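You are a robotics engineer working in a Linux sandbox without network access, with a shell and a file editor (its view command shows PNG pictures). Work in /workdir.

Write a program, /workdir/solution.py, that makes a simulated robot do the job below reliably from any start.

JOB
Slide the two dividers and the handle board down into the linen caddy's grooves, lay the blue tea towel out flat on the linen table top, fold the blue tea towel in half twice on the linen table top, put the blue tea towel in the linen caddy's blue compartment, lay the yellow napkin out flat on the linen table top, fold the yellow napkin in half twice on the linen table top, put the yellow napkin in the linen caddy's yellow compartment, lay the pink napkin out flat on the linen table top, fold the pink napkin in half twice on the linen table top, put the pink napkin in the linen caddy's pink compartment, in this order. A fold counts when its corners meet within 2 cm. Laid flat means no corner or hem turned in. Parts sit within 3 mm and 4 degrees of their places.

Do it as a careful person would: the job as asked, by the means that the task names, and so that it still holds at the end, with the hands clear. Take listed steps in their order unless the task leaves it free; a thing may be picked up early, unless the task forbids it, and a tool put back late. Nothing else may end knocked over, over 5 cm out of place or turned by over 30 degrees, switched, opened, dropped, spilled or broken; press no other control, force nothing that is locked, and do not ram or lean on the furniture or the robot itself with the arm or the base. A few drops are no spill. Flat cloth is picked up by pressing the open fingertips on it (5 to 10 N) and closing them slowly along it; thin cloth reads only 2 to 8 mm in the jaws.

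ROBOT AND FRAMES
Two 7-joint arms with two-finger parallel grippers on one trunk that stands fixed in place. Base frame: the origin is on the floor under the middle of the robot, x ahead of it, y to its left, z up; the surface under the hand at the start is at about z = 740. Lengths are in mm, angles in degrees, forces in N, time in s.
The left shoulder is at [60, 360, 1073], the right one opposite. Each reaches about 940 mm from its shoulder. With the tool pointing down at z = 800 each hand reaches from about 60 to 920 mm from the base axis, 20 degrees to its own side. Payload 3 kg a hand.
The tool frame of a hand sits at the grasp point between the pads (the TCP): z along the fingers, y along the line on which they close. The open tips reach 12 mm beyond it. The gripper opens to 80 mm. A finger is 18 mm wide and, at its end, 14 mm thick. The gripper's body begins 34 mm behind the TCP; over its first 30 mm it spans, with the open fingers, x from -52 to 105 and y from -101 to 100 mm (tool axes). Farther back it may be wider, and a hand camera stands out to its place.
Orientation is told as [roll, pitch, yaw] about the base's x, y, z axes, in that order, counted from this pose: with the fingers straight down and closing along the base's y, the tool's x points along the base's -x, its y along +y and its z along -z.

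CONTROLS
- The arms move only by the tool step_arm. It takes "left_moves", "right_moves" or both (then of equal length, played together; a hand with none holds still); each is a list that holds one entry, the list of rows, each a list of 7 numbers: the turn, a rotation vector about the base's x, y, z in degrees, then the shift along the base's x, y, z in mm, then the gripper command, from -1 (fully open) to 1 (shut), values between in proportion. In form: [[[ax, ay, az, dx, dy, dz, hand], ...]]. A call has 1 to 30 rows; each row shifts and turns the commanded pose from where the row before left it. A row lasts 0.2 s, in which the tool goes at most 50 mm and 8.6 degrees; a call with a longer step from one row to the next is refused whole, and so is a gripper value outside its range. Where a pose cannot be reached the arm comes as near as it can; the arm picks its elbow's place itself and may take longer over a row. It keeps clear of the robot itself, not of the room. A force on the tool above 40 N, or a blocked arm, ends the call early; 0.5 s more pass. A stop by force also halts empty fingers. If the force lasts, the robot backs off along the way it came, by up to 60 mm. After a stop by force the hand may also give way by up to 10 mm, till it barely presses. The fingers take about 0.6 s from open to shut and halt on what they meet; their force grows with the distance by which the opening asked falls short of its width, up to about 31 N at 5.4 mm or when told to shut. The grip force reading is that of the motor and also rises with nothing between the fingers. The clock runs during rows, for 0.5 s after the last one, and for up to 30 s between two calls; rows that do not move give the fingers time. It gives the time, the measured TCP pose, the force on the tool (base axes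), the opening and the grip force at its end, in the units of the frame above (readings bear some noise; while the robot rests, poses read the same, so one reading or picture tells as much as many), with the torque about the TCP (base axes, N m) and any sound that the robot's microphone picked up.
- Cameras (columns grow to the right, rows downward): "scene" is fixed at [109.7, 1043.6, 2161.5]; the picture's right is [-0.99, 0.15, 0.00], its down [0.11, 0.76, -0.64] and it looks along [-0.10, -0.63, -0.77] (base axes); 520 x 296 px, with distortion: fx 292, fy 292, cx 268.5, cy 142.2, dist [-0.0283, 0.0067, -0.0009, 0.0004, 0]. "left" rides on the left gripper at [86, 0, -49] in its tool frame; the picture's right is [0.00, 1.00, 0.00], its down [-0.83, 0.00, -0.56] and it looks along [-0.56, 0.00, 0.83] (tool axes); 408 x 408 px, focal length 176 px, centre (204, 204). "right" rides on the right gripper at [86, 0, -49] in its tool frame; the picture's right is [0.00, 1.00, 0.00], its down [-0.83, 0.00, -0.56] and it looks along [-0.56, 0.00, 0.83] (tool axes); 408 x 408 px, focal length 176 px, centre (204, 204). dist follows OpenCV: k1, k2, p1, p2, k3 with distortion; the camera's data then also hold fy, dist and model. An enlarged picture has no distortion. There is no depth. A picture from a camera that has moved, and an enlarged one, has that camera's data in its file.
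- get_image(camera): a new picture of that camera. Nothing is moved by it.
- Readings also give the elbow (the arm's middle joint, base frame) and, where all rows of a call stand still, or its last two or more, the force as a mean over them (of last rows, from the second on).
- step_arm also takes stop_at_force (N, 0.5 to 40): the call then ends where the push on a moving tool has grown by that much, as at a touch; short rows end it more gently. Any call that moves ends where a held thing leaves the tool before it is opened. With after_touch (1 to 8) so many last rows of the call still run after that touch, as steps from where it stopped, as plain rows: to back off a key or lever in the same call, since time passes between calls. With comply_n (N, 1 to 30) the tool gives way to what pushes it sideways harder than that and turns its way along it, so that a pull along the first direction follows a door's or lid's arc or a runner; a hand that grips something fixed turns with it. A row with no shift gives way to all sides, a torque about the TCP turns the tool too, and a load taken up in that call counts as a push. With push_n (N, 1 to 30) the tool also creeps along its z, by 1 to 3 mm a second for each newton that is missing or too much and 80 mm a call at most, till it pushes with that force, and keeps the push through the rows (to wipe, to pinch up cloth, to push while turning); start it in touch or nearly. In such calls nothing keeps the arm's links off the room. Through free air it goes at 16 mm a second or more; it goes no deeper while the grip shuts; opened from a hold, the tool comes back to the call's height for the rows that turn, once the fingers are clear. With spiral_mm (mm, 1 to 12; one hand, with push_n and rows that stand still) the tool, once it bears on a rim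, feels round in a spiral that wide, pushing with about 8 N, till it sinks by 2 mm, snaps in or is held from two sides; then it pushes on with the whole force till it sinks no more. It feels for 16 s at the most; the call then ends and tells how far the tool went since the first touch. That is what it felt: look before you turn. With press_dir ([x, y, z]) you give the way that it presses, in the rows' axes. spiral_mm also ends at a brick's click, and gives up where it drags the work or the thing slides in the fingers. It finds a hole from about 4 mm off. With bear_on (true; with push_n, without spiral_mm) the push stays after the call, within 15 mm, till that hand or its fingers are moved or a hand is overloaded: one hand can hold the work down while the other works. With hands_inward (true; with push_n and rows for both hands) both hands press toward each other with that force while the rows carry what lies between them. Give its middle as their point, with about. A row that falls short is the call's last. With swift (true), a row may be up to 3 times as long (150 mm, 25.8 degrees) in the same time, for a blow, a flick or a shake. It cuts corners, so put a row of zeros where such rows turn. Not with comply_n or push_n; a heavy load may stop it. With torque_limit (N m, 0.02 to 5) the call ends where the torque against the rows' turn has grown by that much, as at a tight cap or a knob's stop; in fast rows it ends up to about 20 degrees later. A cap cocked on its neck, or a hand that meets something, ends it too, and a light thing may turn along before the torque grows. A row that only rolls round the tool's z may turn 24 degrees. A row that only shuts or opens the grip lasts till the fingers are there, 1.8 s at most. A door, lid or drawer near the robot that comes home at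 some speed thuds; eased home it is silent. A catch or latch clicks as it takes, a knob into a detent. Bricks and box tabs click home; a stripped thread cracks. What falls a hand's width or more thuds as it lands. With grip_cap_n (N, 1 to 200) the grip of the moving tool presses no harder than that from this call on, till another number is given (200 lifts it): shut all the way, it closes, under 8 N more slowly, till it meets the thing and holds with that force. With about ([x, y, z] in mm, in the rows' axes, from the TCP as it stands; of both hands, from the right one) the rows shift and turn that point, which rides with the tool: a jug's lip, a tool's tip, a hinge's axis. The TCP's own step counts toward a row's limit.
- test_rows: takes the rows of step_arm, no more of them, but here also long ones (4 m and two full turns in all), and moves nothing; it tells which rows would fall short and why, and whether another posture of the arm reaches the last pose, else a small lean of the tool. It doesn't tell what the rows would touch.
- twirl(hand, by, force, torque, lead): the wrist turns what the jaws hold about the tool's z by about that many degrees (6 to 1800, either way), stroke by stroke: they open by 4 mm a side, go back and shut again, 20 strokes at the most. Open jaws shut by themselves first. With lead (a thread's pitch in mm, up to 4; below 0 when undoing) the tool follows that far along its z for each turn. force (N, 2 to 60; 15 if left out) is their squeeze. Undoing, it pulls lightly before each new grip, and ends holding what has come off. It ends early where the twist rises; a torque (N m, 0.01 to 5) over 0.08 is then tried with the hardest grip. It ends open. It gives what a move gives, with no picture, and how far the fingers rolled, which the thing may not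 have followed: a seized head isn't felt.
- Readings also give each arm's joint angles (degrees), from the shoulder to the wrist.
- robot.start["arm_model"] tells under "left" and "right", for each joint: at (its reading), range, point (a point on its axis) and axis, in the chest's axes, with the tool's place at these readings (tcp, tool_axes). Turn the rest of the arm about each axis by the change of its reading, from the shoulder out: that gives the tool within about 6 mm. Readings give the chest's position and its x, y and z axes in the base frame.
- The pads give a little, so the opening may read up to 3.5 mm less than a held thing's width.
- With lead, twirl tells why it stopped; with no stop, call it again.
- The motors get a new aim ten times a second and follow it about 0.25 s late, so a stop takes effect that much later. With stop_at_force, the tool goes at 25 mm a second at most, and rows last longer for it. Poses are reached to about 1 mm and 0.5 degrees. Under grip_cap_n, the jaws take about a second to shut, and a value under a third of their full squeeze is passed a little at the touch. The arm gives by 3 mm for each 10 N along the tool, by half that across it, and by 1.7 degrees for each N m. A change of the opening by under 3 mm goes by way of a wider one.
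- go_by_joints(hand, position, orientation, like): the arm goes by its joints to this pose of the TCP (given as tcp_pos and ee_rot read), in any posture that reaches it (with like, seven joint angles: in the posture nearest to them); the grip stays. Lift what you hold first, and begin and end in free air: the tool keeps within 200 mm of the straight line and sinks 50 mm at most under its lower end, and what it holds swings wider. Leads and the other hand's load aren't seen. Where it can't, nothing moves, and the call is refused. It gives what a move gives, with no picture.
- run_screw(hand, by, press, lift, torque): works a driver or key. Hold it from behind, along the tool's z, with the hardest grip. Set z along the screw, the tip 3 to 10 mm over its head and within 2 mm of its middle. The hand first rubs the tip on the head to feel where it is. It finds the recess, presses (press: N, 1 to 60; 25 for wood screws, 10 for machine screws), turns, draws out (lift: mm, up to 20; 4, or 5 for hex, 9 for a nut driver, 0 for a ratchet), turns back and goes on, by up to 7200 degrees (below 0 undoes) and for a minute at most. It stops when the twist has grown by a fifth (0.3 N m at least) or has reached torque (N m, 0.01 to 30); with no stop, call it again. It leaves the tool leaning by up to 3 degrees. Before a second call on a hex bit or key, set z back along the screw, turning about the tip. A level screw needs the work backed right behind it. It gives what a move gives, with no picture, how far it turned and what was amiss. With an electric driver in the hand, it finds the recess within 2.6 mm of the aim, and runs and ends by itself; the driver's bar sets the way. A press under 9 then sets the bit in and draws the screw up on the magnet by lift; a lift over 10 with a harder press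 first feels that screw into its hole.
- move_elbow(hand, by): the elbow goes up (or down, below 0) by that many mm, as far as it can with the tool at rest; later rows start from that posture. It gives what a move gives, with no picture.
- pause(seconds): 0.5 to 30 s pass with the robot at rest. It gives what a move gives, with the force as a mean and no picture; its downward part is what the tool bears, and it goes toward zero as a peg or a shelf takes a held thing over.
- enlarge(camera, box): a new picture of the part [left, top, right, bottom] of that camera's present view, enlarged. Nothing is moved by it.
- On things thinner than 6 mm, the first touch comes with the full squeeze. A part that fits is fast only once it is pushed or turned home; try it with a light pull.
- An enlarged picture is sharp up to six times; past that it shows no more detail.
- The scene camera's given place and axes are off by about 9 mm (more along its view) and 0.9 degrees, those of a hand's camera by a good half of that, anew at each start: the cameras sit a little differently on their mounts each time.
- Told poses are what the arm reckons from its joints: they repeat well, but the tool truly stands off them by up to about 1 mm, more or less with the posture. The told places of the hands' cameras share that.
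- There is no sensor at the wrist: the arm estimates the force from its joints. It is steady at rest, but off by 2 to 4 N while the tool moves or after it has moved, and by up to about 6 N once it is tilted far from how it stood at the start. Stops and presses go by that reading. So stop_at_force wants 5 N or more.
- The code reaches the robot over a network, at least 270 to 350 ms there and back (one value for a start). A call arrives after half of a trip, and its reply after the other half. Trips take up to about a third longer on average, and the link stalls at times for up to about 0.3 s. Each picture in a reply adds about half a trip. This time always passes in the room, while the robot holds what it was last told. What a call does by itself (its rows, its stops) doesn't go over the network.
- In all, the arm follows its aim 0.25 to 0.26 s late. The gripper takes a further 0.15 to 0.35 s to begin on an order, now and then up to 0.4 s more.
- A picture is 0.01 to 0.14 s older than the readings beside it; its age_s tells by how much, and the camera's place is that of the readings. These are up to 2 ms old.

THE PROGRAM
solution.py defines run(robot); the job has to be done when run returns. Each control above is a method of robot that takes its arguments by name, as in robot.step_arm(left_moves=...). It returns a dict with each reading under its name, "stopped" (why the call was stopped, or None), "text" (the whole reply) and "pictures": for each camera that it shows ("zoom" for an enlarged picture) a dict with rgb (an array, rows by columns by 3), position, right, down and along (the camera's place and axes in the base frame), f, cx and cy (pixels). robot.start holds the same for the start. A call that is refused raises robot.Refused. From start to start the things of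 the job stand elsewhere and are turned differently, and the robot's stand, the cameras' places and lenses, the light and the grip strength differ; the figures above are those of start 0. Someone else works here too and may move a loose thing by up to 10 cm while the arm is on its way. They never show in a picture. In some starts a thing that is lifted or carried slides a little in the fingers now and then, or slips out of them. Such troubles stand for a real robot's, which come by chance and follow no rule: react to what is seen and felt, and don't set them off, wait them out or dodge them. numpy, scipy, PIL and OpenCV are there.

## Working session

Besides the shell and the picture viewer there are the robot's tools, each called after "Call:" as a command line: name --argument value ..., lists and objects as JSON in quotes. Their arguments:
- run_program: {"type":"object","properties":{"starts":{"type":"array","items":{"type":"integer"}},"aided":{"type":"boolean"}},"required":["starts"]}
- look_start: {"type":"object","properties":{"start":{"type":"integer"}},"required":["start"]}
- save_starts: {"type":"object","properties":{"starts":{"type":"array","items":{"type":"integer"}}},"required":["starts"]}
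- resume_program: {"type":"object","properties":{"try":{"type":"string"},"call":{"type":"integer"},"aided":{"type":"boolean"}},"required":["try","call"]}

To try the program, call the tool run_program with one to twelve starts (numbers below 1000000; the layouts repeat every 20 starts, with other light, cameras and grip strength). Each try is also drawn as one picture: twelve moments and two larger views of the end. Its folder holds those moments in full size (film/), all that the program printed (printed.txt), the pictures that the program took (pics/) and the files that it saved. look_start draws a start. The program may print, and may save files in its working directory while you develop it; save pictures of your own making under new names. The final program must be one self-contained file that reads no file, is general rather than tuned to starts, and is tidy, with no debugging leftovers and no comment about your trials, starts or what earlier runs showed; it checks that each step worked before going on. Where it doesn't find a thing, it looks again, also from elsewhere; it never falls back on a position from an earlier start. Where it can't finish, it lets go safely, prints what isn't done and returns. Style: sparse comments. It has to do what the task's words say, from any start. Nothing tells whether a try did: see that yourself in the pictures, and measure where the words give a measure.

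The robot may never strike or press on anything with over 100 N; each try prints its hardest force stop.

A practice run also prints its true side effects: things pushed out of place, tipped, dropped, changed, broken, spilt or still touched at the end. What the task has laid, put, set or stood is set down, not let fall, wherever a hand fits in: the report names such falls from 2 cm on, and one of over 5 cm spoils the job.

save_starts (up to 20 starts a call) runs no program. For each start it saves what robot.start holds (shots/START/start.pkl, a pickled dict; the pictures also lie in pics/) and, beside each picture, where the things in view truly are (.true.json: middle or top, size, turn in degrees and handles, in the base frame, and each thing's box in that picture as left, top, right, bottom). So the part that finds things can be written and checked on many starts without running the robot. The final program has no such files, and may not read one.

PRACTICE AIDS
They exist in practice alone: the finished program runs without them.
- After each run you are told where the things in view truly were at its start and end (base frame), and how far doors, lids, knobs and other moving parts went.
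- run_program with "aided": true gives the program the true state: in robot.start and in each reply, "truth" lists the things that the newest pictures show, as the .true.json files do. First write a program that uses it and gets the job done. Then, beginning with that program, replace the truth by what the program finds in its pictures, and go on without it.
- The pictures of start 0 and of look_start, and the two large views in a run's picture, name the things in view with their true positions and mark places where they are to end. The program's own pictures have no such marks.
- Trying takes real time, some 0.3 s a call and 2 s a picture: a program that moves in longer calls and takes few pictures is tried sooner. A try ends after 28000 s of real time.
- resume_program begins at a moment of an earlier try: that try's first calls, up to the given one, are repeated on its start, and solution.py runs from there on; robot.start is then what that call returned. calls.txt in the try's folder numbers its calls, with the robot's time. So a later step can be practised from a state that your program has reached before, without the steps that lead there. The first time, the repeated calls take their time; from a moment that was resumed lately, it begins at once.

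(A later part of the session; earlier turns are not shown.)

```bash
cd /workdir; cat src/d_cloth.py
```

```text
Cloth = namedtuple('Cloth', 'name colour long short')
CLOTHS = (Cloth('blue tea towel', 'blue', 393.0, 258.0),
          Cloth('yellow napkin', 'yellow', 251.0, 251.0),
          Cloth('pink napkin', 'pink', 251.0, 251.0))
Grasp = namedtuple('Grasp', 'score ends whole side')
Oblong = namedtuple('Oblong', 'middle facing depth width corners')
Fold = namedtuple('Fold', 'middle line gap opening hang end facing')
HOLDER = vec(55, 70)
NEAREST = 245.0
PINCH = 40.0
WIDE_PINCH = 76.0
BITE = 48.0
OVERVIEW = vec(200, 255)


def pair(middle, line, gap, z, out=0.0, back=0.0, opening=None):
    """Way points for both hands back to back on a line, leaning apart and leaning back."""
    ways = {}
    for hand in HANDS:
        outward = along(line) * SIDE[hand]
        turn = leaning(leaning(SQUARE_ON[hand] + (0, 0, line - 90), -outward, out), along(line + 90), back)
        ways[hand] = Way(raised(middle + outward * gap / 2, z), turn, opening)
    return ways


def chain(*stops):
    return {hand: [stop[hand] for stop in stops] for hand in stops[0]}


def backed(grips, by):
    return {hand: way._replace(at=way.at - tool_axes(way.turn)[:, 2] * by) for hand, way in grips.items()}


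def clearance(grips):
    """How near the middle lines of the two hands' bodies and cameras come to each other."""
    spine = np.r_[np.linspace((0, -101, -50), (0, 101, -50), 15), np.linspace((0, 0, -50), (95, 0, -50), 7)]
    left, right = (way.at + spine @ tool_axes(way.turn).T for way in grips.values())
    return np.linalg.norm(left[:, None] - right, axis=-1).min()


def skim_length(hang):
    """How far the hands go while they lay hanging cloth down: its hem must trail before it takes weight."""
    return 130 + (hang - 49) / 0.8


def oblong(shape):
    """The rectangle that an outline follows; its depth lies in the direction that faces away from the robot."""
    box = cv2.boxPoints(cv2.minAreaRect(shape.contour)).astype(float)
    box = box[np.argsort([heading(p - box.mean(0)) for p in box])]
    lines = []
    for a, b in zip(box, np.roll(box, -1, 0)):
        way = unit(b - a)
        on, off = (shape.points - a) @ way, (shape.points - a) @ across(way)
        near = shape.points[(on > 12) & (on < norm(b - a) - 12) & (np.abs(off) < 30)]
        line = cv2.fitLine(near.astype(np.float32), cv2.DIST_HUBER, 0, 0.01, 0.01).ravel() if len(near) > 20 else np.r_[way, a]
        lines.append((line[2:], line[:2]))
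    corners = np.array([p + u * np.linalg.lstsq(np.array([u, -v]).T, q - p, rcond=None)[0][0]
                        for (p, u), (q, v) in zip(np.roll(lines, 1, 0), lines)], float)
    corners = min((np.roll(corners, k, 0) for k in range(4)), key=lambda c: abs(heading(c[1] + c[2] - c[0] - c[3])))
    deep, wide = (SQUARE.T @ corners) / 2
    return Oblong(corners.mean(0), heading(deep - across(wide)), norm(deep), norm(wide), corners)


class Linen:
    """Lays out, folds and stows one cloth."""

    def __init__(self, cloth, arms, eyes, table, fixtures):
        self.cloth, self.arms, self.eyes, self.table, self.fixtures = cloth, arms, eyes, table, fixtures
        self.diagonal = np.hypot(cloth.long, cloth.short)
        self.random = np.random.default_rng(0)
        self.lane = self.left = self.place = self.plan = self.wood = self.room = None
        self.tail, self.missed = vec(0, 0), []

    def obstacles(self):
        grid = np.stack(np.meshgrid(*(np.linspace(-half - 6, half + 6, 25) for half in HOLDER)), -1).reshape(-1, 2)
        return np.concatenate([self.fixtures(), raised(placed(self.table.holder, grid), TABLE + 17)])

    def glance(self, middle, half):
        """Takes a picture of this part of the table from above."""
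        middle = vec(max(middle[0], self.table.front - 12 + half[0]), middle[1])
        hand = 'left' if middle[1] > 40 else 'right'
        camera = (min(middle[0], 700), middle[1] + 20 * SIDE[hand], TABLE + np.clip(1.85 * max(half), 300, 470))
        self.eyes.go(hand, camera, SQUARE_ON[hand] + (0, 12, 0))
        self.plan, self.wood = self.eyes.plan(hand, middle - half, middle + half), self.eyes.wood[hand]

    def outline(self, cloth):
        """The outline of a cloth in the last picture, or None."""
        x, y = np.moveaxis(self.plan.xy, -1, 0)
        outline = self.plan.outline(cloth_mask(self.plan, cloth.colour, self.wood) & (x > self.table.front) & (y > self.table.right))
        return Shape(outline) if outline is not None and cv2.contourArea(outline.astype(np.float32)) > 3000 else None

    def choose_lane(self):
        """Picks the strip of table between the caddy and the other cloths, as near the robot's middle as it can be."""
        table, half = self.table, self.cloth.long / 2
        self.glance((table.front + 260, table.right + 560), vec(280, 255))
        left, own = table.right + 780, self.outline(self.cloth)
        for other in CLOTHS[CLOTHS.index(self.cloth) + 1:]:
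            shape = self.outline(other)
            if shape is not None:
                left = shape.points[shape.points[:, 0] < table.back, 1].min(initial=left)
        self.left = left
        self.lane = max(table.right + half + 25, min(left - half - 20, max(0, table.right + half + 70)))
        self.place = vec(table.front + 170, self.lane) if own is None or own.middle[1] < self.lane + 180 else own.middle

    def look(self, half=OVERVIEW):
        """The cloth's outline, looking elsewhere when it is not where it was left."""
        table = self.table
        elsewhere = [vec(table.front + x, table.right + y) for x in (190, 420) for y in (220, 600)]
        for middle in (self.place, *elsewhere):
            for _ in range(3):
                self.glance(middle, half)
                shape, half = self.outline(self.cloth), np.maximum(half, OVERVIEW) + (25, 0)
                if shape is None:
                    break
                low, high = shape.points.min(0), shape.points.max(0)
                middle = (low + high) / 2
                if (low > self.plan.xy[3, 3]).all() and (high < self.plan.xy[-4, -4]).all():
                    break
            if shape is not None:
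                self.place = shape.middle
                self.map_room(shape)
                return shape
        raise Failed(f'the {self.cloth.name} is not to be seen')

    def map_room(self, shape):
        """How far inside the cloth each point lies, where a fingertip can reach the table."""
        free = cv2.fillPoly(np.zeros(self.plan.seen.shape, np.uint8), [np.int32(shape.points - self.plan.low)[:, ::-1]], 1)
        holder = placed(self.table.holder, SQUARE * (HOLDER + 18))
        cv2.fillPoly(free, [np.int32(holder - self.plan.low)[:, ::-1]], 0)
        free[self.plan.xy[..., 1] < self.table.right + 18] = 0
        self.room = cv2.distanceTransform(free, cv2.DIST_L2, 5) - cv2.distanceTransform(1 - free, cv2.DIST_L2, 5)

    def bite(self, target, closing, swings):
        """The pinch nearest to a point with both fingertips on the cloth: its cost, place and swing."""
        steps = np.arange(-72, 73, 2.0)
        spots = target + np.stack(np.meshgrid(steps, steps), -1)
        base = np.linalg.norm(spots - target, axis=-1) + 10 * np.maximum(NEAREST - spots[..., 0], 0)
        for miss in self.missed:
            base += 2 * np.maximum(14 - np.linalg.norm(spots - miss, axis=-1), 0)

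        def room(points):
            return np.nan_to_num(sample(self.room, (points - self.plan.low + 0.5)[..., ::-1]), nan=-50)

        bites = []
        for swing in swings:
            tip = along(closing + swing) * PINCH / 2
            lack = 11 - np.min([room(spots + tip), room(spots - tip), room(spots) - 7], 0)
            cost = base + 0.2 * abs(swing) + 5 * np.maximum(lack, 0)
            bites.append((cost.min(), spots[np.unravel_index(cost.argmin(), cost.shape)], swing))
        return min(bites, key=lambda bite: bite[0])

    def holds(self, hands=HANDS):
        return all(self.arms.width(hand) > 0.8 for hand in hands)

    def reachable(self, grips, *then):
        obstacles = self.obstacles()
        if any(touches(obstacles, way, way.opening) for way in grips.values()):
            return False
        return self.arms.can(chain(backed(grips, 110), grips, *then), 50, 8.5)

    def stand_off(self):
        """Takes the empty hands up and apart."""
        arms = self.arms
        low = {hand: Way(arms.at(hand), arms.turn(hand)) for hand in HANDS if arms.at(hand)[2] < CLEAR - 20}
        if low:
            arms.move(backed(low, 100))
        gap = arms.at('left') - arms.at('right')
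        if norm(gap) < 220:
            arms.move({hand: Way(arms.at(hand) + SIDE[hand] * (unit(gap) * 40 + (0, 80, 0)) + (0, 0, 30)) for hand in HANDS})

    def touch_down(self, grips, force=7):
        """Presses the open fingertips on the cloth; true if they got there."""
        arms = self.arms
        for stop in (backed(grips, 110), backed(grips, 28)):
            if arms.move(stop) and any(arms.off(hand, stop[hand]) > 12 for hand in grips):
                return False
            if any(arms.off(hand, stop[hand]) > 4 for hand in grips):
                arms.move(stop)
        arms.move(backed(grips, 1.5), step=5, stop_at_force=10)
        arms.press(grips, force)
        return all(arms.at(hand)[2] < DOWN + 12 for hand in grips)

    def gather(self, hands):
        """Draws the pressed fingertips together along the cloth."""
        arms = self.arms
        for _ in range(3):
            widths = {hand: arms.width(hand) for hand in hands}
            count = int(max(widths.values()) / 10)
            ladders = {hand: np.linspace(width, min(width, 9), count + 1)[1:] for hand, width in widths.items()}
            if not count or not arms.follow({h: [Way(opening=w) for w in ladders[h]] for h in hands}, push_n=7, rest=2):
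                break
        arms.follow({hand: [Way(arms.at(hand) + (0, 0, 3)), Way(opening=SHUT)] for hand in hands})
        if max(arms.width(hand) for hand in hands) > 6:
            arms.grip(hands, SHUT, rest=2)

    def pinch(self, grips):
        """Gathers the cloth between the fingers; true if all these hands hold it."""
        arms = self.arms
        if self.touch_down(grips):
            self.gather(grips)
            if self.holds(grips):
                self.missed = []
                return True
        self.missed += [way.at[:2] for hand, way in grips.items() if not 0.8 < arms.width(hand) < 12]
        arms.grip(grips, PINCH, rest=1)
        self.stand_off()
        return False

    def let_go(self, hands, onward=(0, 0)):
        self.arms.grip(hands, 26, rest=1)
        self.arms.shift(hands, (*onward, 45), step=15)
        self.arms.rise()

    def put_down(self):
        """Lowers whatever the hands still hold onto the middle of the lane and lets go."""
        arms, middle = self.arms, vec(self.table.front + 170, self.lane)
        arms.rise(TABLE + 200)
        gap = np.clip(norm(arms.at('left') - arms.at('right')), 130, 0.8 * self.cloth.long)
        arms.follow(chain(*[pair(middle, 90, gap, TABLE + z, 8) for z in (self.cloth.short, 40)]), step=25)
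        self.let_go(HANDS)
        self.place, self.tail = middle, vec(0, 0)

    def tighten(self, most):
        """Draws the hands apart till the cloth between them is taut; gives their distance."""
        arms = self.arms
        spare = (most - (arms.at('left') - arms.at('right'))[1]) / 2
        taut = arms.move({h: Way(arms.at(h) + (0, SIDE[h] * spare, 0)) for h in HANDS}, step=12, stop_at_force=6)
        return (arms.at('left') - arms.at('right'))[1] - (6 if taut else 0)

    def sweep(self, gap, track):
        """Way points for both hands side by side, from (x, y, height, lean) points."""
        return chain(*[pair(vec(x, y), 90, gap, TABLE + z, 0, lean) for x, y, z, lean in track])

    def grain(self, start, end, inward):
        """1 where the stripes run along this edge, -1 where they run across it."""
        grey = cv2.GaussianBlur(self.plan.rgb[..., 0], (0, 0), 1.2)
        points = np.linspace(start, end, 40)[3:-3, None] + inward * np.arange(12, 40, 2)[:, None]
        i, j = np.clip((points - self.plan.low).astype(int), 0, np.array(grey.shape) - 1).reshape(-1, 2).T
        slope = np.stack(np.gradient(grey), -1)[i, j]
        over, on = ((slope @ inward) ** 2).sum(), ((slope @ across(inward)) ** 2).sum()
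        return (over - on) / (over + on + 1e-6)

    def rating(self, shape, corner):
        """How likely a corner of the outline is a free corner of the cloth; those that hung lowest are."""
        behind = (shape.points @ self.tail).max() - corner.at @ self.tail
        misses = sum(norm(corner.at - miss) < 60 for miss in self.missed)
        quality = corner.quality if corner.at[0] > self.table.front + 8 else -0.1
        return (0.15 + quality) * (0.3 + 0.7 * np.exp(-behind / 130)) * 0.7 ** misses

    def edge_grasps(self, shape, corner, sense):
        """Ways to hold a corner and the straight edge that leaves it in this sense, each with its promise."""
        cloth, end = self.cloth, shape.points[corner.ends[sense < 0]]
        partners = [c.at for c in shape.corners if c is not corner and norm(c.at - end) < 30 and c.quality > 0.15]
        end = partners[0] if partners else end
        length, way = norm(end - corner.at), unit(end - corner.at)
        lengthwise = cloth.long == cloth.short or self.grain(corner.at, end, across(way) * sense) > -0.2
        side = cloth.long if lengthwise else cloth.short
        missing = side - length
        if lengthwise and -25 < missing < 50:
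            # A shortfall is a hem turned in at one end, which only opens if the fingers keep off it.
            inset = 0 if partners and missing < 12 else max(missing, 10) + 14
            hung_lower = (corner.at - end) @ self.tail > 100
            yield 2.0 if inset else 3.0, (corner.at + way * inset * (not hung_lower), end - way * inset), True
        for spare in (30, 70, 120):
            reach = min(length, side) - spare
            promise = 1.4 * reach / side if not lengthwise else (0.3 + 0.9 * reach / side) * (0.6 if partners else 1)
            yield promise, (corner.at, corner.at + way * reach), False

    def grasps(self, shape):
        """Pairs of points to lift the cloth by: a corner with one of its edges, or else two corners."""
        found = []
        for corner in shape.corners:
            rating = self.rating(shape, corner)
            for sense in (1, -1):
                found += [Grasp(rating * promise, ends, whole, 1) for promise, ends, whole in self.edge_grasps(shape, corner, sense)]
            for other in shape.corners:
                promise = 0.25 + 0.25 * norm(other.at - corner.at) / self.cloth.long
                found.append(Grasp(min(rating, self.rating(shape, other)) * promise, (corner.at, other.at), False, 0))
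        return [grasp for grasp in found if norm(np.subtract(*grasp.ends)) > 130]

    def hoist(self, grips, x, z):
        """Way points that lift two pinched points and turn the line between them across the lane."""
        left, right = (grips[hand].at[:2] for hand in HANDS)
        middle, line, gap = (left + right) / 2, wrap(heading(left - right), 90), norm(left - right) - 8
        stops = [{hand: Way(raised(way.at, TABLE + 90), way.turn) for hand, way in grips.items()}]
        for part in (1 / 3, 2 / 3, 1):
            stops.append(pair(middle + (vec(x, self.lane) - middle) * part, line + (90 - line) * part, gap,
                              TABLE + 90 + (z - 90) * min(1, 1.5 * part), abs(line - 90) * (1 - part) / 5))
        return stops

    def stance(self, grasp):
        """Grips for both hands on these two points, or None if they cannot get there."""
        ends = sorted(grasp.ends, key=lambda end: -end[1])
        for left, right in (ends, ends[::-1]):
            line = wrap(heading(left - right), 90)
            swings = [s for s in ((0,) if grasp.whole else (0, 30, -30, 60, -60)) if abs(line + s - 90) < 108]
            if abs(line - 90) > 108:
                continue
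            bites = {hand: self.bite(end, line + 90, swings) for hand, end in zip(HANDS, (left, right))}
            if max(bite[0] for bite in bites.values()) > (55 if grasp.whole else 90):
                continue
            for out in (-3, 10, 18):
                grips = {hand: pair(spot, line + swing, 0, DOWN, out, 0, PINCH)[hand] for hand, (_, spot, swing) in bites.items()}
                roomy = clearance(grips) > np.interp(abs(line - 90), (40, 80), (110, 170))
                if roomy and self.reachable(grips, *self.hoist(grips, self.table.front + 120, 300)):
                    return grips
        return None

    def spread(self, grips):
        """Stretches the held edge and draws the cloth over the table's front edge onto the table."""
        arms, table, cloth, top = self.arms, self.table, self.cloth, 10 + 0.85 * self.diagonal
        arms.follow(chain(*self.hoist(grips, table.front + 90, top)))
        gap = self.tighten(self.diagonal) if self.holds() else 0
        if not self.holds():
            return self.put_down()
        gap, y, far = min(gap, 2 * (self.lane - table.right - 35)), self.lane, table.back - 30
        if gap < cloth.long - 110 and cloth.long > 300:
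            far, beside = table.front + 360, self.lane - table.holder[1]
            y = table.holder[1] + np.copysign(max(abs(beside), 45), beside)
        for near, lean, low in ((table.front - 30, 25, 0.6 * cloth.short), (table.front - 22, 45, 0.6 * cloth.short), (NEAREST, 25, top - 60)):
            ways = self.sweep(gap, [(near, y, top, lean), (near, y, low, lean), (near + 140, y, max(90, low - 70), 25), (far, y, 38, 8)])
            if arms.can(ways):
                break
        arms.follow(ways, step=38)
        self.let_go(HANDS, (10, 0))
        self.place = vec((table.front + far) / 2 + 20, y)

    def smooth(self, grips):
        """Lays the cloth down towards the robot, lets the held hem hang out, and draws it back."""
        arms, table, cloth, y = self.arms, self.table, self.cloth, self.lane
        hang, far, near = cloth.short - 15, table.back - 20, max(NEAREST, table.front - 10)
        arms.follow(chain(*self.hoist(grips, far, hang + 15)), step=35, rest=2)
        gap = self.tighten(cloth.long) if self.holds() else 0
        if not self.holds():
            return self.put_down()
        track = [(far - 15, y, hang, 0), (far - 80, y, hang - 32, 0), (near + 48, y, 55, 10), (near, y, 38, 15)]
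        arms.follow(self.sweep(gap, track), step=24)
        arms.grip(HANDS, 50, rest=3)
        arms.rise()
        hem = near + cloth.short - 64
        if self.touch_down(pair(vec(hem - 45, y), 90, cloth.long - 80, DOWN, -3, 0, 20), 6):
            arms.shift(HANDS, (table.front + 295 - hem, 0, 0), step=15, push_n=6)
        arms.rise()
        self.place = vec(table.front + 170, y)

    def trail(self, shape):
        """Lifts the cloth by one corner and draws it out along the lane."""
        arms, table = self.arms, self.table
        corners = sorted(shape.corners, key=lambda c: -self.rating(shape, c) * self.random.uniform(0.7, 1))
        inner = [(shape.middle + (point - shape.middle) * 0.6, heading(point - shape.middle)) for point in shape.points[::40]]
        for target, closing in [(c.at, heading(c.inward)) for c in corners] + inner:
            cost, spot, swing = self.bite(target, closing, (0, 30, -30, 60, -60))
            for hand in sorted(HANDS, key=lambda h: -SIDE[h] * spot[1]) if cost < 80 else ():
                side, other = SIDE[hand], OTHER[hand]
                grip = Way(raised(spot, DOWN), closing_along(hand, closing + swing), PINCH + 4)
                first, last = np.clip(self.lane + side * self.diagonal * vec(0.5, -0.47), table.right + 45, self.left - 45)
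                aside = arms.make_room(other, -side * max(-side * last, -side * spot[1]))
                arms.move({other: aside})
                if not self.reachable({hand: grip}):
                    continue
                if self.pinch({hand: grip}):
                    x, top = table.front + 150, TABLE + self.diagonal
                    arms.follow({hand: [Way(raised(spot, TABLE + 0.6 * self.diagonal)), Way((x, first, top), SQUARE_ON[hand]),
                                        Way((x, first - side * 110, top - 70)), Way((x, last, TABLE + 40))]}, step=40)
                    self.let_go([hand])
                    self.place, self.tail = vec(x, self.lane), vec(0, side)
                return
        for hand in HANDS:
            arms.unwind(hand)

    def is_flat(self, shape):
        frame, cloth = oblong(shape), self.cloth
        sides = np.linalg.norm(frame.corners - np.roll(frame.corners, -1, 0), axis=1)
        return (np.abs(sides - (cloth.short, cloth.long) * 2).max() < 9 and shape.area > 0.95 * cloth.long * cloth.short
                and min(shape.depth(corner) for corner in frame.corners) > -9)

    def lay_flat(self):
        """Spreads the cloth again and again till it lies flat; gives its rectangle."""
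        best, stale, smoothed = 0.0, 0, False
        for _ in range(24):
            shape = self.look()
            if smoothed and self.is_flat(shape):
                return oblong(shape)
            stale = 0 if shape.area > 1.08 * best else stale + 1
            best, grips, smoothed = max(best, shape.area), None, False
            for hand in HANDS:
                self.arms.poise(hand, 30)
            if stale < 7 and abs(shape.middle[1] - self.lane) < 170:
                grasps = sorted(self.grasps(shape), key=lambda g: -g.score * self.random.lognormal(0, 0.02 + 0.08 * stale))
                for grasp in grasps[:16]:
                    grips = self.stance(grasp)
                    if grips:
                        break
            if not grips:
                self.trail(shape)
                best, stale = 0.0, 0
            elif self.pinch(grips):
                holder = min(HANDS, key=lambda hand: norm(grips[hand].at[:2] - grasp.ends[0]))
                smoothed = grasp.whole
                self.tail = vec(1, 0) if smoothed else vec(-1, 0.4 * SIDE[holder] * grasp.side)
                (self.smooth if smoothed else self.spread)(grips)
        raise Failed(f'the {self.cloth.name} would not lie flat')

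    def doubling(self, fold, out):
        """The grips on a fold's line, way points that lift the cloth by them, and those that lay it down doubled."""
        def stop(run, height, back):
            return pair(fold.end + along(fold.facing) * run, fold.facing + 90, fold.gap, TABLE + height, min(out, 14), back)

        start = -skim_length(fold.hang)
        lift = [pair(fold.middle, fold.line, fold.gap, TABLE + fold.hang + 35, out), stop(start, fold.hang + 25, 20)]
        grips = pair(fold.middle, fold.line, fold.gap, DOWN, out, 0, fold.opening)
        return grips, lift, [stop(start + 25, fold.hang + 4, 20), stop(start + 130, fold.hang - 20, 20), stop(0, 29, 17)]

    def line_up(self, fold):
        """Brings the arms into postures in which they can make this fold; gives its way points, or None."""
        line, leans = max(fold.line, 30), (16, 19, 13, 22, 10) if fold.gap < 120 else (-3, 4, 10)
        self.arms.rise()
        for flare in (30, 120, 70):
            self.arms.follow(chain(pair(fold.middle, (line + 90) / 2, 400, TABLE + 280, 5, 0, fold.opening),
                                   pair(fold.middle, line, max(fold.gap, 280), TABLE + 240, 15)))
            for hand in HANDS:
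                self.arms.poise(hand, flare)
            for out in leans:
                grips, lift, lay = self.doubling(fold, out)
                if self.reachable(grips, *lift, *lay):
                    return grips, lift, lay
        return None

    def double(self, fold, depth, width):
        """Makes this fold; gives the rectangle that the cloth then covers, or None."""
        arms, onward, ways = self.arms, along(fold.facing), self.line_up(fold)
        if ways is None or not self.pinch(ways[0]):
            return None
        _, lift, lay = ways
        arms.follow(chain(*lift), step=25, rest=2)
        if not self.holds() or any(arms.off(hand, lift[-1][hand]) > 15 for hand in HANDS):
            return self.put_down()
        arms.follow(chain(*lay), step=15)
        self.let_go(HANDS, onward * 25)
        self.stand_off()
        self.place, self.tail = fold.end - onward * (depth / 2 - 15), -onward
        return oblong(self.look(vec(depth / 2 + 70, width / 2 + 45)))

    def fold_once(self, flat):
        """Folds the flat cloth into a strip across the lane; gives the strip, or None."""
        cloth, front = self.cloth, self.table.front
        x = np.clip(470 + max(0, -50 - self.lane) / 2, front + 150, front + 185) + cloth.short / 4 - 5
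        fold = Fold(flat.middle + along(flat.facing) * BIAS[0], flat.facing + 90, flat.width - 60, PINCH,
                    (cloth.short - PINCH) / 2 + 12, vec(x, self.lane + 8), 8.0)
        strip = self.double(fold, cloth.short / 2, cloth.long)
        return strip if strip and abs(strip.depth - cloth.short / 2) < 16 and abs(strip.width - cloth.long) < 16 else None

    def fold_again(self, strip):
        """Folds the strip into a packet whose fold faces away from the robot; gives the packet, or None."""
        cloth, hang = self.cloth, (self.cloth.long - WIDE_PINCH) / 2 + 12
        end = vec(max(NEAREST + 5, self.table.front - 25) + skim_length(hang), np.clip(0, self.lane - 60, self.lane + 60))
        fold = Fold(strip.middle + along(strip.facing + 90) * BIAS[1], strip.facing, 84.0, WIDE_PINCH, hang, end, 0.0)
        packet = self.double(fold, cloth.long / 2, cloth.short / 2)
        return packet if packet and abs(packet.depth - cloth.long / 2) < 22 and abs(packet.width - cloth.short / 2) < 22 else None

    def scoop(self, packet):
        """Takes all four layers at the packet's fold: one fingertip rests on them, the other slides in under them."""
        arms, outward, opening = self.arms, along(packet.facing), BITE + 12
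        fold = packet.middle + outward * packet.depth / 2
        turn = leaning(SQUARE_ON['right'] + (0, 0, packet.facing), -outward, 3)
        grip = Way(raised(fold + outward * (opening / 2 - BITE), DOWN), turn, opening)
        arms.travel(backed({'right': grip}, 110))
        if not self.touch_down({'right': grip}):
            return False
        at = arms.at('right')
        arms.follow({'right': [Way(at - raised(outward * (opening - w) / 2, 1), None, w) for w in np.linspace(opening, 8, 8)[1:]]},
                    least=2, rest=1)
        arms.follow({'right': [Way(arms.at('right') + (0, 0, 2)), Way(opening=SHUT)]})
        return arms.width('right') > 0.8

    def stowing(self, length, tilt):
        """Way points that draw the hanging packet over the caddy's wall and lay it in its compartment."""
        caddy, hang = self.table.caddy, length - BITE / 2
        track = ((160, hang + 70, 0, 0), (140, hang + 35, 0, 0), (70, 0.8 * hang + 25, 10, 0.5), (10, 0.55 * hang + 20, 15, 1),
                 (30 - length / 2, 43, 15, 1))
        return [Way(raised(placed(caddy, (COMPARTMENTS[self.cloth.colour][0], y)), TABLE + z),
                    leaning(leaning(vec(0, 0, caddy[2]), along(caddy[2] + 90), lean), along(caddy[2]), tilt * (part if tilt < 0 else 1)))
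                for y, z, lean, part in track]

    def stow(self, packet):
        """Carries the packet into its compartment; true if it was let go there."""
        arms, table, hang = self.arms, self.table, packet.depth - BITE / 2
        table.refind_caddy()
        routes = (self.stowing(packet.depth, tilt) for tilt in (0, -8, 8, 14, -14, 20))
        route = next((r for r in routes if not touches(self.fixtures(), r[-1], 26) and arms.can({'right': r})), None)
        if route is None:
            raise Failed(f'the {self.cloth.colour} compartment is out of reach')
        if not self.scoop(packet):
            self.let_go(['right'])
            return False
        at, back = arms.at('right'), -along(packet.facing) * hang
        arms.follow({'right': [Way(raised(at[:2] + back * part, DOWN + z)) for part, z in ((0.25, hang / 2), (0.7, hang), (0.7, hang + 60))]}, step=20)
        if self.holds(['right']):
            arms.move({'right': route[0]}, step=25, rest=2)
        if not self.holds(['right']):
            self.let_go(['right'])
            return False
        arms.follow({'right': route[1:]}, step=15)
        self.let_go(['right'], -along(table.caddy[2] + 90) * 15)
        return True

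    def put_away(self):
        self.choose_lane()
        for _ in range(5):
            strip = self.fold_once(self.lay_flat())
            packet = strip and self.fold_again(strip)
            if packet and self.stow(packet):
                return self.table.filled.append(self.cloth.colour)
        raise Failed(f'the {self.cloth.name} would not fold neatly')


BIAS = [0.0, 0.0]
```

```bash
cd /workdir; cat src/a_core.py src/b_view.py
```

```text
"""Fit the linen caddy's boards, then lay out, fold and stow the three cloths."""
from collections import namedtuple

import cv2
import numpy as np
from scipy.optimize import least_squares
from scipy.spatial.transform import Rotation

TABLE = 740.0
TIP = 12.0
DOWN = TABLE + TIP + 2
CLEAR = TABLE + 120
HANDS = ('left', 'right')
SIDE = {'left': 1, 'right': -1}
OTHER = {'left': 'right', 'right': 'left'}
CAMERA_AT = np.array([86.0, 0.0, -49.0])
CAMERA_AXES = np.array([[0, 1, 0], [-0.827, 0, -0.562], [-0.562, 0, 0.827]]).T
SHUT = 0.0
SQUARE_ON = {h: np.array([0.0, 0.0, -90 * SIDE[h]]) for h in HANDS}

# A way point: position, (roll, pitch, yaw) and opening; None keeps the last value.
Way = namedtuple('Way', 'at turn opening', defaults=(None, None, None))


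class Failed(Exception):
    """A step could not be done."""


def vec(*values):
    return np.array(values, float)


def norm(v):
    return float(np.linalg.norm(v))


def unit(v):
    return np.asarray(v, float) / max(norm(v), 1e-9)


def heading(v):
    return float(np.degrees(np.arctan2(v[1], v[0])))


def along(angle):
    return vec(np.cos(np.radians(angle)), np.sin(np.radians(angle)))


def wrap(angle, middle=0.0, period=360.0):
    return middle + (angle - middle + period / 2) % period - period / 2


def tool_axes(turn):
    return Rotation.from_euler('xyz', turn, degrees=True).as_matrix() @ np.diag([-1.0, 1.0, -1.0])


def closing_along(hand, angle):
    """The upright orientation, camera outboard, whose fingers close along this heading."""
    return vec(0, 0, wrap(angle + 90, -80 * SIDE[hand], 180))


def leaning(turn, towards, angle):
    """This orientation with the fingers tipped towards a level direction."""
    tip = Rotation.from_rotvec(np.cross((0, 0, -1), (*towards[:2], 0)) * angle, degrees=True)
    roll, pitch, yaw = (tip * Rotation.from_euler('xyz', turn, degrees=True)).as_euler('xyz', degrees=True)
    return vec(roll, pitch, wrap(yaw, turn[2]))


def across(v):
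    return vec(-v[1], v[0])


class Arms:
    """Moves the two hands through way points and keeps their latest readings."""

    def __init__(self, robot):
        self.robot = robot
        self.now = dict(robot.start)
        self.opening = {h: self.width(h) if self.width(h) > 10 else SHUT for h in HANDS}

    def at(self, hand):
        return np.array(self.now[hand + '_tcp_pos'], float)

    def turn(self, hand):
        roll, pitch, yaw = self.now[hand + '_ee_rot']
        return vec(roll, pitch, wrap(yaw, -60 * SIDE[hand]))

    def force(self, hand):
        return np.array(self.now[hand + '_force'], float)

    def width(self, hand):
        return float(self.now[hand + '_gripper_width'])

    def rows(self, ways, step, least, swing=7.5):
        pose = {h: (self.at(h), self.turn(h)) for h in ways}
        opening = dict(self.opening)
        rows = {h: [] for h in ways}
        for points in zip(*ways.values()):
            legs, count = {}, least
            for hand, point in zip(ways, points):
                at, turn = pose[hand]
                to = at if point.at is None else np.array(point.at, float)
                to_turn = turn if point.turn is None else np.array(point.turn, float)
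                if point.opening is not None:
                    opening[hand] = point.opening
                legs[hand] = (to - at, turn, to_turn - turn)
                pose[hand] = (to, to_turn)
                count = max(count, norm(to - at) / step, norm(to_turn - turn) / swing)
            count = int(np.ceil(count))
            for hand, (shift, turn, change) in legs.items():
                for i in range(count):
                    a, b = (tool_axes(turn + change * k / count) for k in (i, i + 1))
                    spin = Rotation.from_matrix(b @ a.T).as_rotvec(degrees=True)
                    grip = np.clip(1 - opening[hand] / 40, -1, 1)
                    rows[hand].append([float(v) for v in (*spin, *(shift / count), grip)])
        return rows, opening

    def follow(self, ways, step=45.0, least=1, rest=0, **options):
        """Runs the way points; gives why the move ended early or fell short, else None."""
        rows, self.opening = self.rows(ways, step, least)
        for hand in rows:
            rows[hand] += [[0.0] * 6 + rows[hand][-1][6:]] * rest
        trouble = None
        for i in range(0, len(rows[hand]), 30):
            moves = {h + '_moves': [rows[h][i:i + 30]] for h in rows}
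            reply = self.robot.step_arm(**moves, **options)
            self.now.update(reply)
            if reply['stopped']:
                return reply['stopped']
            if 'out of reach' in reply['text']:
                trouble = 'out of reach'
        return trouble

    def can(self, ways, step=1e6, swing=30.0):
        rows, _ = self.rows(ways, step, 1, swing)
        return 'fall short' not in self.robot.test_rows(**{h + '_moves': [rows[h][:30]] for h in rows})['text']

    def move(self, ways, **options):
        return self.follow({h: [way] for h, way in ways.items()}, **options)

    def rise(self, height=CLEAR):
        low = [h for h in HANDS if self.at(h)[2] < height - 10]
        if low:
            self.move({h: Way((*self.at(h)[:2], height)) for h in low})

    def make_room(self, hand, y):
        """The way point that keeps this hand out of the way of the other one at y."""
        aside = SIDE[hand] * max(330, SIDE[hand] * y + 420)
        if SIDE[hand] * (self.at(hand)[1] - aside) > -10 and self.at(hand)[2] > 1000:
            return Way()
        return Way((420, aside, 1080), SQUARE_ON[hand], 80)

    def travel(self, ways):
        """Moves through free air; a hand without a way point makes room."""
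        self.rise()
        hand, way = next(iter(ways.items()))
        return self.move({OTHER[hand]: self.make_room(OTHER[hand], way.at[1]), **ways})

    def off(self, hand, way):
        """How far the hand is from a way point, a degree counting as 2 mm."""
        twist = Rotation.from_matrix(tool_axes(way.turn) @ tool_axes(self.turn(hand)).T).magnitude()
        return norm(way.at - self.at(hand)) + 2 * np.degrees(twist)

    def unwind(self, hand):
        """Takes an empty hand's arm back to the posture it began in."""
        start = self.robot.start
        self.rise(TABLE + 300)
        try:
            self.now.update(self.robot.go_by_joints(hand=hand, position=start[hand + '_tcp_pos'],
                                                    orientation=start[hand + '_ee_rot'], like=start[hand + '_joint angles']))
        except self.robot.Refused:
            pass

    def poise(self, hand, flare=70.0):
        """Swings the elbow of an empty hand outwards, where it is out of the other arm's way."""
        model, at, turn = self.robot.start['arm_model'][hand], self.at(hand), self.turn(hand)
        chest, shoulder = np.array(self.now['chest position']), np.array(model['point'][0])
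        outward = raised(across(unit((at - chest - shoulder)[:2])), 0) * SIDE[hand]
        if abs((self.now[hand + '_elbow'] - chest - shoulder) @ outward - flare) < 45:
            return

        def misfit(angles):
            points = np.array([model['point'][3], model['tcp']], float)
            axes = np.array(model['tool_axes']).T
            for k in range(6, -1, -1):
                spin = Rotation.from_rotvec(np.multiply(model['axis'][k], angles[k] - model['at'][k]), degrees=True)
                moved = slice(int(k > 2), None)
                points[moved] = spin.apply(points[moved] - model['point'][k]) + model['point'][k]
                axes = spin.as_matrix() @ axes
            return np.r_[points[1] + chest - at, 100 * (axes - tool_axes(turn)).ravel(),
                         0.3 * ((points[0] - shoulder) @ outward - flare), 0.02 * angles[[2, 4]]]

        low, high = np.transpose(model['range'])
        guess = np.clip(np.add(model['at'], [0] * 6 + [SIDE[hand] * turn[2]]), low + 6, high - 6)
        like = least_squares(misfit, guess, bounds=(low + 5, high - 5)).x
        try:
            self.now.update(self.robot.go_by_joints(hand=hand, position=at.tolist(), like=like.tolist(),
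                                                    orientation=self.now[hand + '_ee_rot']))
        except self.robot.Refused:
            pass

    def settle(self, hand, way, within):
        """Repeats a move till the hand is this near to it."""
        for _ in range(6):
            if self.off(hand, way) < within:
                return
            self.move({hand: way})

    def shift(self, hands, by, **options):
        return self.move({h: Way(self.at(h) + by) for h in hands}, **options)

    def grip(self, hands, opening, **options):
        return self.move({h: Way(opening=opening) for h in hands}, **options)

    def press(self, hands, force):
        for _ in range(3):
            self.move({h: Way() for h in hands}, least=4, push_n=force)
            if all(self.force(h)[2] > force - 2.5 for h in hands):
                return


class View:
    """A picture with its camera's pose, corrected by the mount's measured error."""

    def __init__(self, picture, mount=np.zeros(6)):
        self.rgb = picture.get('rgb')
        self.f, self.centre = float(picture['f']), vec(picture['cx'], picture['cy'])
        self.told = (np.array(picture['position'], float),
                     np.array([picture['right'], picture['down'], picture['along']], float).T)
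        self.correct(mount)

    def correct(self, mount):
        position, axes = self.told
        self.position = position + axes @ mount[:3]
        self.axes = axes @ Rotation.from_rotvec(mount[3:], degrees=True).as_matrix()

    def pixel(self, points):
        local = (np.asarray(points, float) - self.position) @ self.axes
        return self.centre + self.f * local[..., :2] / np.maximum(local[..., 2:], 1e-3)

    def ray(self, pixels):
        flat = (np.asarray(pixels, float) - self.centre) / self.f
        return np.concatenate([flat, np.ones_like(flat[..., :1])], -1) @ self.axes.T

    def ground(self, pixels, z):
        ray = self.ray(pixels)
        return self.position + ray * (z - self.position[2]) / ray[..., 2:]

    def depth(self, points):
        return (np.asarray(points, float) - self.position) @ self.axes[:, 2]

    def past_fingers(self):
        """Which pixels the hand's own fingers cannot cover."""
        rows = (np.arange(len(self.rgb)) - self.centre[1]) / self.f < 0.3
        return np.repeat(rows[:, None], self.rgb.shape[1], 1)


def sample(image, pixels):
    """The picture's values at these pixels; NaN outside it."""
    pixels = (pixels - 0.5).astype(np.float32)
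    return cv2.remap(image.astype(np.float32), pixels[..., 0], pixels[..., 1], cv2.INTER_LINEAR,
                     borderMode=cv2.BORDER_CONSTANT, borderValue=(np.nan,) * 3)


class Plan:
    """A view mapped onto a level plane: rows run along x, columns along y."""

    def __init__(self, view, low, high, z, cell=1):
        self.low = np.array(low, float)
        x, y = np.meshgrid(np.arange(low[0], high[0], cell), np.arange(low[1], high[1], cell), indexing='ij')
        self.xy = np.stack([x, y], -1)
        self.rgb = sample(view.rgb, view.pixel(np.dstack([self.xy, np.full(x.shape, z)])))
        self.seen = np.isfinite(self.rgb).all(-1)
        self.rgb = np.nan_to_num(self.rgb)

    def outline(self, mask):
        contours = cv2.findContours(mask.astype(np.uint8), cv2.RETR_EXTERNAL, cv2.CHAIN_APPROX_NONE)[0]
        return max(contours, key=cv2.contourArea)[:, 0, ::-1] + self.low if contours else None


def chroma(rgb, blur=1.2):
    logs = np.log(cv2.GaussianBlur(rgb.astype(np.float32), (0, 0), blur) + 4)
    return np.stack([logs[..., 0] - logs[..., 1], logs[..., 2] - logs[..., 1]], -1)


def ramp(values, zero, one):
    return np.clip((values - zero) / (one - zero), 0, 1)


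def commonest(tints):
    """The densest tint among these."""
    counts, u, v = np.histogram2d(*tints.T, 100, [[-1, 1], [-1, 1]])
    i, j = np.unravel_index(cv2.GaussianBlur(counts, (0, 0), 1.5).argmax(), counts.shape)
    return vec(u[i] + 0.01, v[j] + 0.01)


def rim_marks(view, corners, level, reach):
    """Where the level drops across a convex body's outline: two corners and a pixel for each mark."""
    if view.depth(corners).min() < 10:
        return np.empty((0, 5))
    pixels = view.pixel(corners)
    hull = cv2.convexHull(pixels.astype(np.float32), returnPoints=False)[:, 0]
    offsets = np.linspace(-reach, reach, 41)
    marks = []
    for i, j in zip(hull, np.roll(hull, -1)):
        count = int(np.clip(norm(corners[j] - corners[i]) / 5, 6, 30))
        points = corners[i] + np.linspace(0.1, 0.9, count)[:, None] * (corners[j] - corners[i])
        outward = -across(unit(pixels[j] - pixels[i])) * view.f / view.depth(points)[:, None]
        profiles = sample(level, view.pixel(points)[:, None] + outward[:, None] * offsets[:, None])
        for pixel, out, profile in zip(view.pixel(points), outward, profiles):
            drop = profile[:-4] - profile[4:]
            k = int(np.argmax(drop))
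            if np.isfinite(drop).all() and 0 < k < len(drop) - 1 and profile[:k + 1].max() - profile[k + 4:].min() > 0.45:
                weights = np.maximum(drop - 0.6 * drop[k], 0) * (np.abs(np.arange(len(drop)) - k) < 9)
                marks.append((i, j, *(pixel + out * (weights @ offsets[2:-2]) / weights.sum()), 1 / norm(out)))
    return np.array(marks).reshape(-1, 5)


def rim_gaps(view, corners, marks):
    """How far each mark lies off the outline, in mm."""
    pixels = view.pixel(corners)
    first, second = pixels[marks[:, 0].astype(int)], pixels[marks[:, 1].astype(int)]
    way, to = second - first, marks[:, 2:4] - first
    return (way[:, 1] * to[:, 0] - way[:, 0] * to[:, 1]) / np.linalg.norm(way, axis=1) * marks[:, 4]


def fit_outlines(start, doubt, scene, reaches):
    """Adjusts the parameters until scene(parameters), a list of (view, corners, level), fits the pictures.

    Gives the parameters and the number of marks that agree with them."""
    start = found = np.array(start, float)
    for reach in reaches:
        marks = [rim_marks(*item, reach) for item in scene(found)]

        def misfit(values):
            gaps = [rim_gaps(view, corners, m) for (view, corners, _), m in zip(scene(values), marks)]
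            return np.concatenate(gaps + [(values - start) / doubt * 0.3])

        found = least_squares(misfit, found, loss='soft_l1', f_scale=reach / 12, x_scale=doubt, max_nfev=40).x
    return found, int((np.abs(misfit(found)[:-len(found)]) < 0.8).sum())


def cloth_mask(plan, colour, wood):
    """Where the plan shows this cloth; tints are taken against the table's."""
    tint = chroma(plan.rgb) - wood
    near = plan.seen & (np.linalg.norm(tint, axis=-1) < 0.15)
    if near.sum() > 2000:
        tint -= np.median(tint[near], 0)
    u, v = np.moveaxis(tint, -1, 0)
    if colour == 'yellow':
        core, rim = v + 1.3 * u < -0.36, v + 1.3 * u < -0.23
    elif colour == 'pink':
        core, rim = (v + 1.3 * u > 0.45) & (u > 0.08), (v + 1.3 * u > 0.3) & (u > -0.02)
    else:
        core, rim = (v - u > 0.85) & (v + u > -0.25), (v - u > 0.38) & (u < -0.12)
    core = cv2.morphologyEx((core & plan.seen).astype(np.uint8), cv2.MORPH_OPEN, np.ones((3, 3)))
    reach = cv2.dilate(core, cv2.getStructuringElement(cv2.MORPH_ELLIPSE, (25, 25)))
    mask = cv2.morphologyEx((rim & plan.seen & (reach > 0)).astype(np.uint8), cv2.MORPH_CLOSE, np.ones((3, 3)))
    return cv2.morphologyEx(mask, cv2.MORPH_OPEN, np.ones((3, 3)))


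Corner = namedtuple('Corner', 'at inward quality index arms ends')


class Shape:
    """A cloth's outline on the table, with the points of it that look like corners."""

    def __init__(self, outline):
        closed = np.vstack([outline, outline[:1]]).astype(float)
        if cv2.contourArea(closed.astype(np.float32), True) < 0:
            closed = closed[::-1]
        closed[:-1] = sum(np.roll(closed[:-1], k, 0) for k in range(-2, 3)) / 5
        closed[-1] = closed[0]
        length = np.r_[0, np.cumsum(np.linalg.norm(np.diff(closed, axis=0), axis=1))]
        self.points = np.stack([np.interp(np.arange(0, length[-1]), length, c) for c in closed.T], -1)
        self.contour = self.points.astype(np.float32)
        moments = cv2.moments(self.contour)
        self.area = moments['m00']
        self.middle = vec(moments['m10'], moments['m01']) / max(self.area, 1)
        self.corners = self.find_corners()

    def stretch(self, start, sense, first, last):
        return self.points[(start + sense * np.arange(first, last)) % len(self.points)]

    def depth(self, point):
        return cv2.pointPolygonTest(self.contour, (float(point[0]), float(point[1])), True)

    def straight_end(self, start, sense):
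        """How far the outline runs straight from here."""
        best = 20
        for count in range(25, min(450, len(self.points) // 2), 5):
            run = self.stretch(start, sense, 3, count)
            way = unit(run[-1] - run[0])
            if np.abs((run - run[0]) @ vec(-way[1], way[0])).max() > 4 + 0.012 * count:
                break
            best = count
        return (start + sense * best) % len(self.points)

    def find_corners(self):
        back = self.points - np.roll(self.points, 14, 0)
        ahead = np.roll(self.points, -14, 0) - self.points
        bend = np.degrees(np.arctan2(back[:, 0] * ahead[:, 1] - back[:, 1] * ahead[:, 0], (back * ahead).sum(1)))
        peak = np.max([np.roll(bend, k) for k in range(-12, 13)], 0)
        corners = []
        for i in np.flatnonzero((bend > 30) & (bend >= peak)):
            arms, anchors, rough = [], [], 0.0
            for sense in (1, -1):
                run = self.stretch(i, sense, 5, 36)
                _, spread, axes = np.linalg.svd(run - run.mean(0))
                arms.append(axes[0] * np.sign(axes[0] @ (run[-1] - run[0])))
                anchors.append(run.mean(0))
                rough = max(rough, spread[1] / np.sqrt(len(run)))
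            angle = np.degrees(np.arccos(np.clip(arms[0] @ arms[1], -1, 1)))
            tip = self.points[i]
            blunt = 10.0
            if 25 < angle < 155:
                t = np.linalg.solve(np.array([arms[0], -arms[1]]).T, anchors[1] - anchors[0])
                blunt = norm(anchors[0] + t[0] * arms[0] - tip)
                if blunt < 6:
                    tip = anchors[0] + t[0] * arms[0]
            quality = np.exp(-((angle - 90) / 18) ** 2 - (rough / 1.8) ** 2 - (blunt / 7) ** 2)
            ends = [self.straight_end(i, sense) for sense in (1, -1)]
            corners.append(Corner(tip, unit(arms[0] + arms[1]), float(quality), i, arms, ends))
        return corners


class Eyes:
    """Takes pictures with the hands' cameras."""

    def __init__(self, robot, arms):
        self.robot, self.arms = robot, arms
        self.mount = {h: np.zeros(6) for h in HANDS}
        self.wood = {}

    def go(self, hand, camera, turn):
        """Takes the hand's camera to this place."""
        way = Way(np.array(camera, float) - tool_axes(turn) @ CAMERA_AT, turn, 80)
        self.arms.travel({hand: way})
        if self.arms.off(hand, way) > 70:
            self.arms.unwind(hand)
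            self.arms.travel({hand: way})

    def aim(self, hand, camera, points, yaw):
        """A close-up of these points from this place."""
        sight = unit(np.mean(points, 0) - camera)
        self.go(hand, camera, leaning(vec(0, 15, yaw), unit(sight[:2]), np.degrees(np.arccos(-sight[2]))))
        return self.close_up(hand, points)

    def whole(self, hand):
        return View(self.robot.get_image(camera=hand)['pictures'][hand], self.mount[hand])

    def close_up(self, hand, points):
        """An enlarged picture that just holds these points."""
        axes = tool_axes(self.arms.turn(hand))
        right, down, ahead = (axes @ CAMERA_AXES).T
        guess = View(dict(position=self.arms.at(hand) + axes @ CAMERA_AT, right=right, down=down,
                          along=ahead, f=176, cx=204, cy=204), self.mount[hand])
        pixels = np.clip(guess.pixel(points), 0, 408)
        low, high = pixels.min(0), pixels.max(0)
        half = np.clip((high - low).max() / 2, 34, 204)
        middle = np.clip((low + high) / 2, half, 408 - half)
        box = [float(v) for v in (*(middle - half), *(middle + half))]
        return View(self.robot.enlarge(camera=hand, box=box)['pictures']['zoom'], self.mount[hand])

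    def plan(self, hand, low, high, z=TABLE + 2):
        box = [(x, y, z) for x in (low[0], high[0]) for y in (low[1], high[1])]
        return Plan(self.close_up(hand, box), low, high, z)
```

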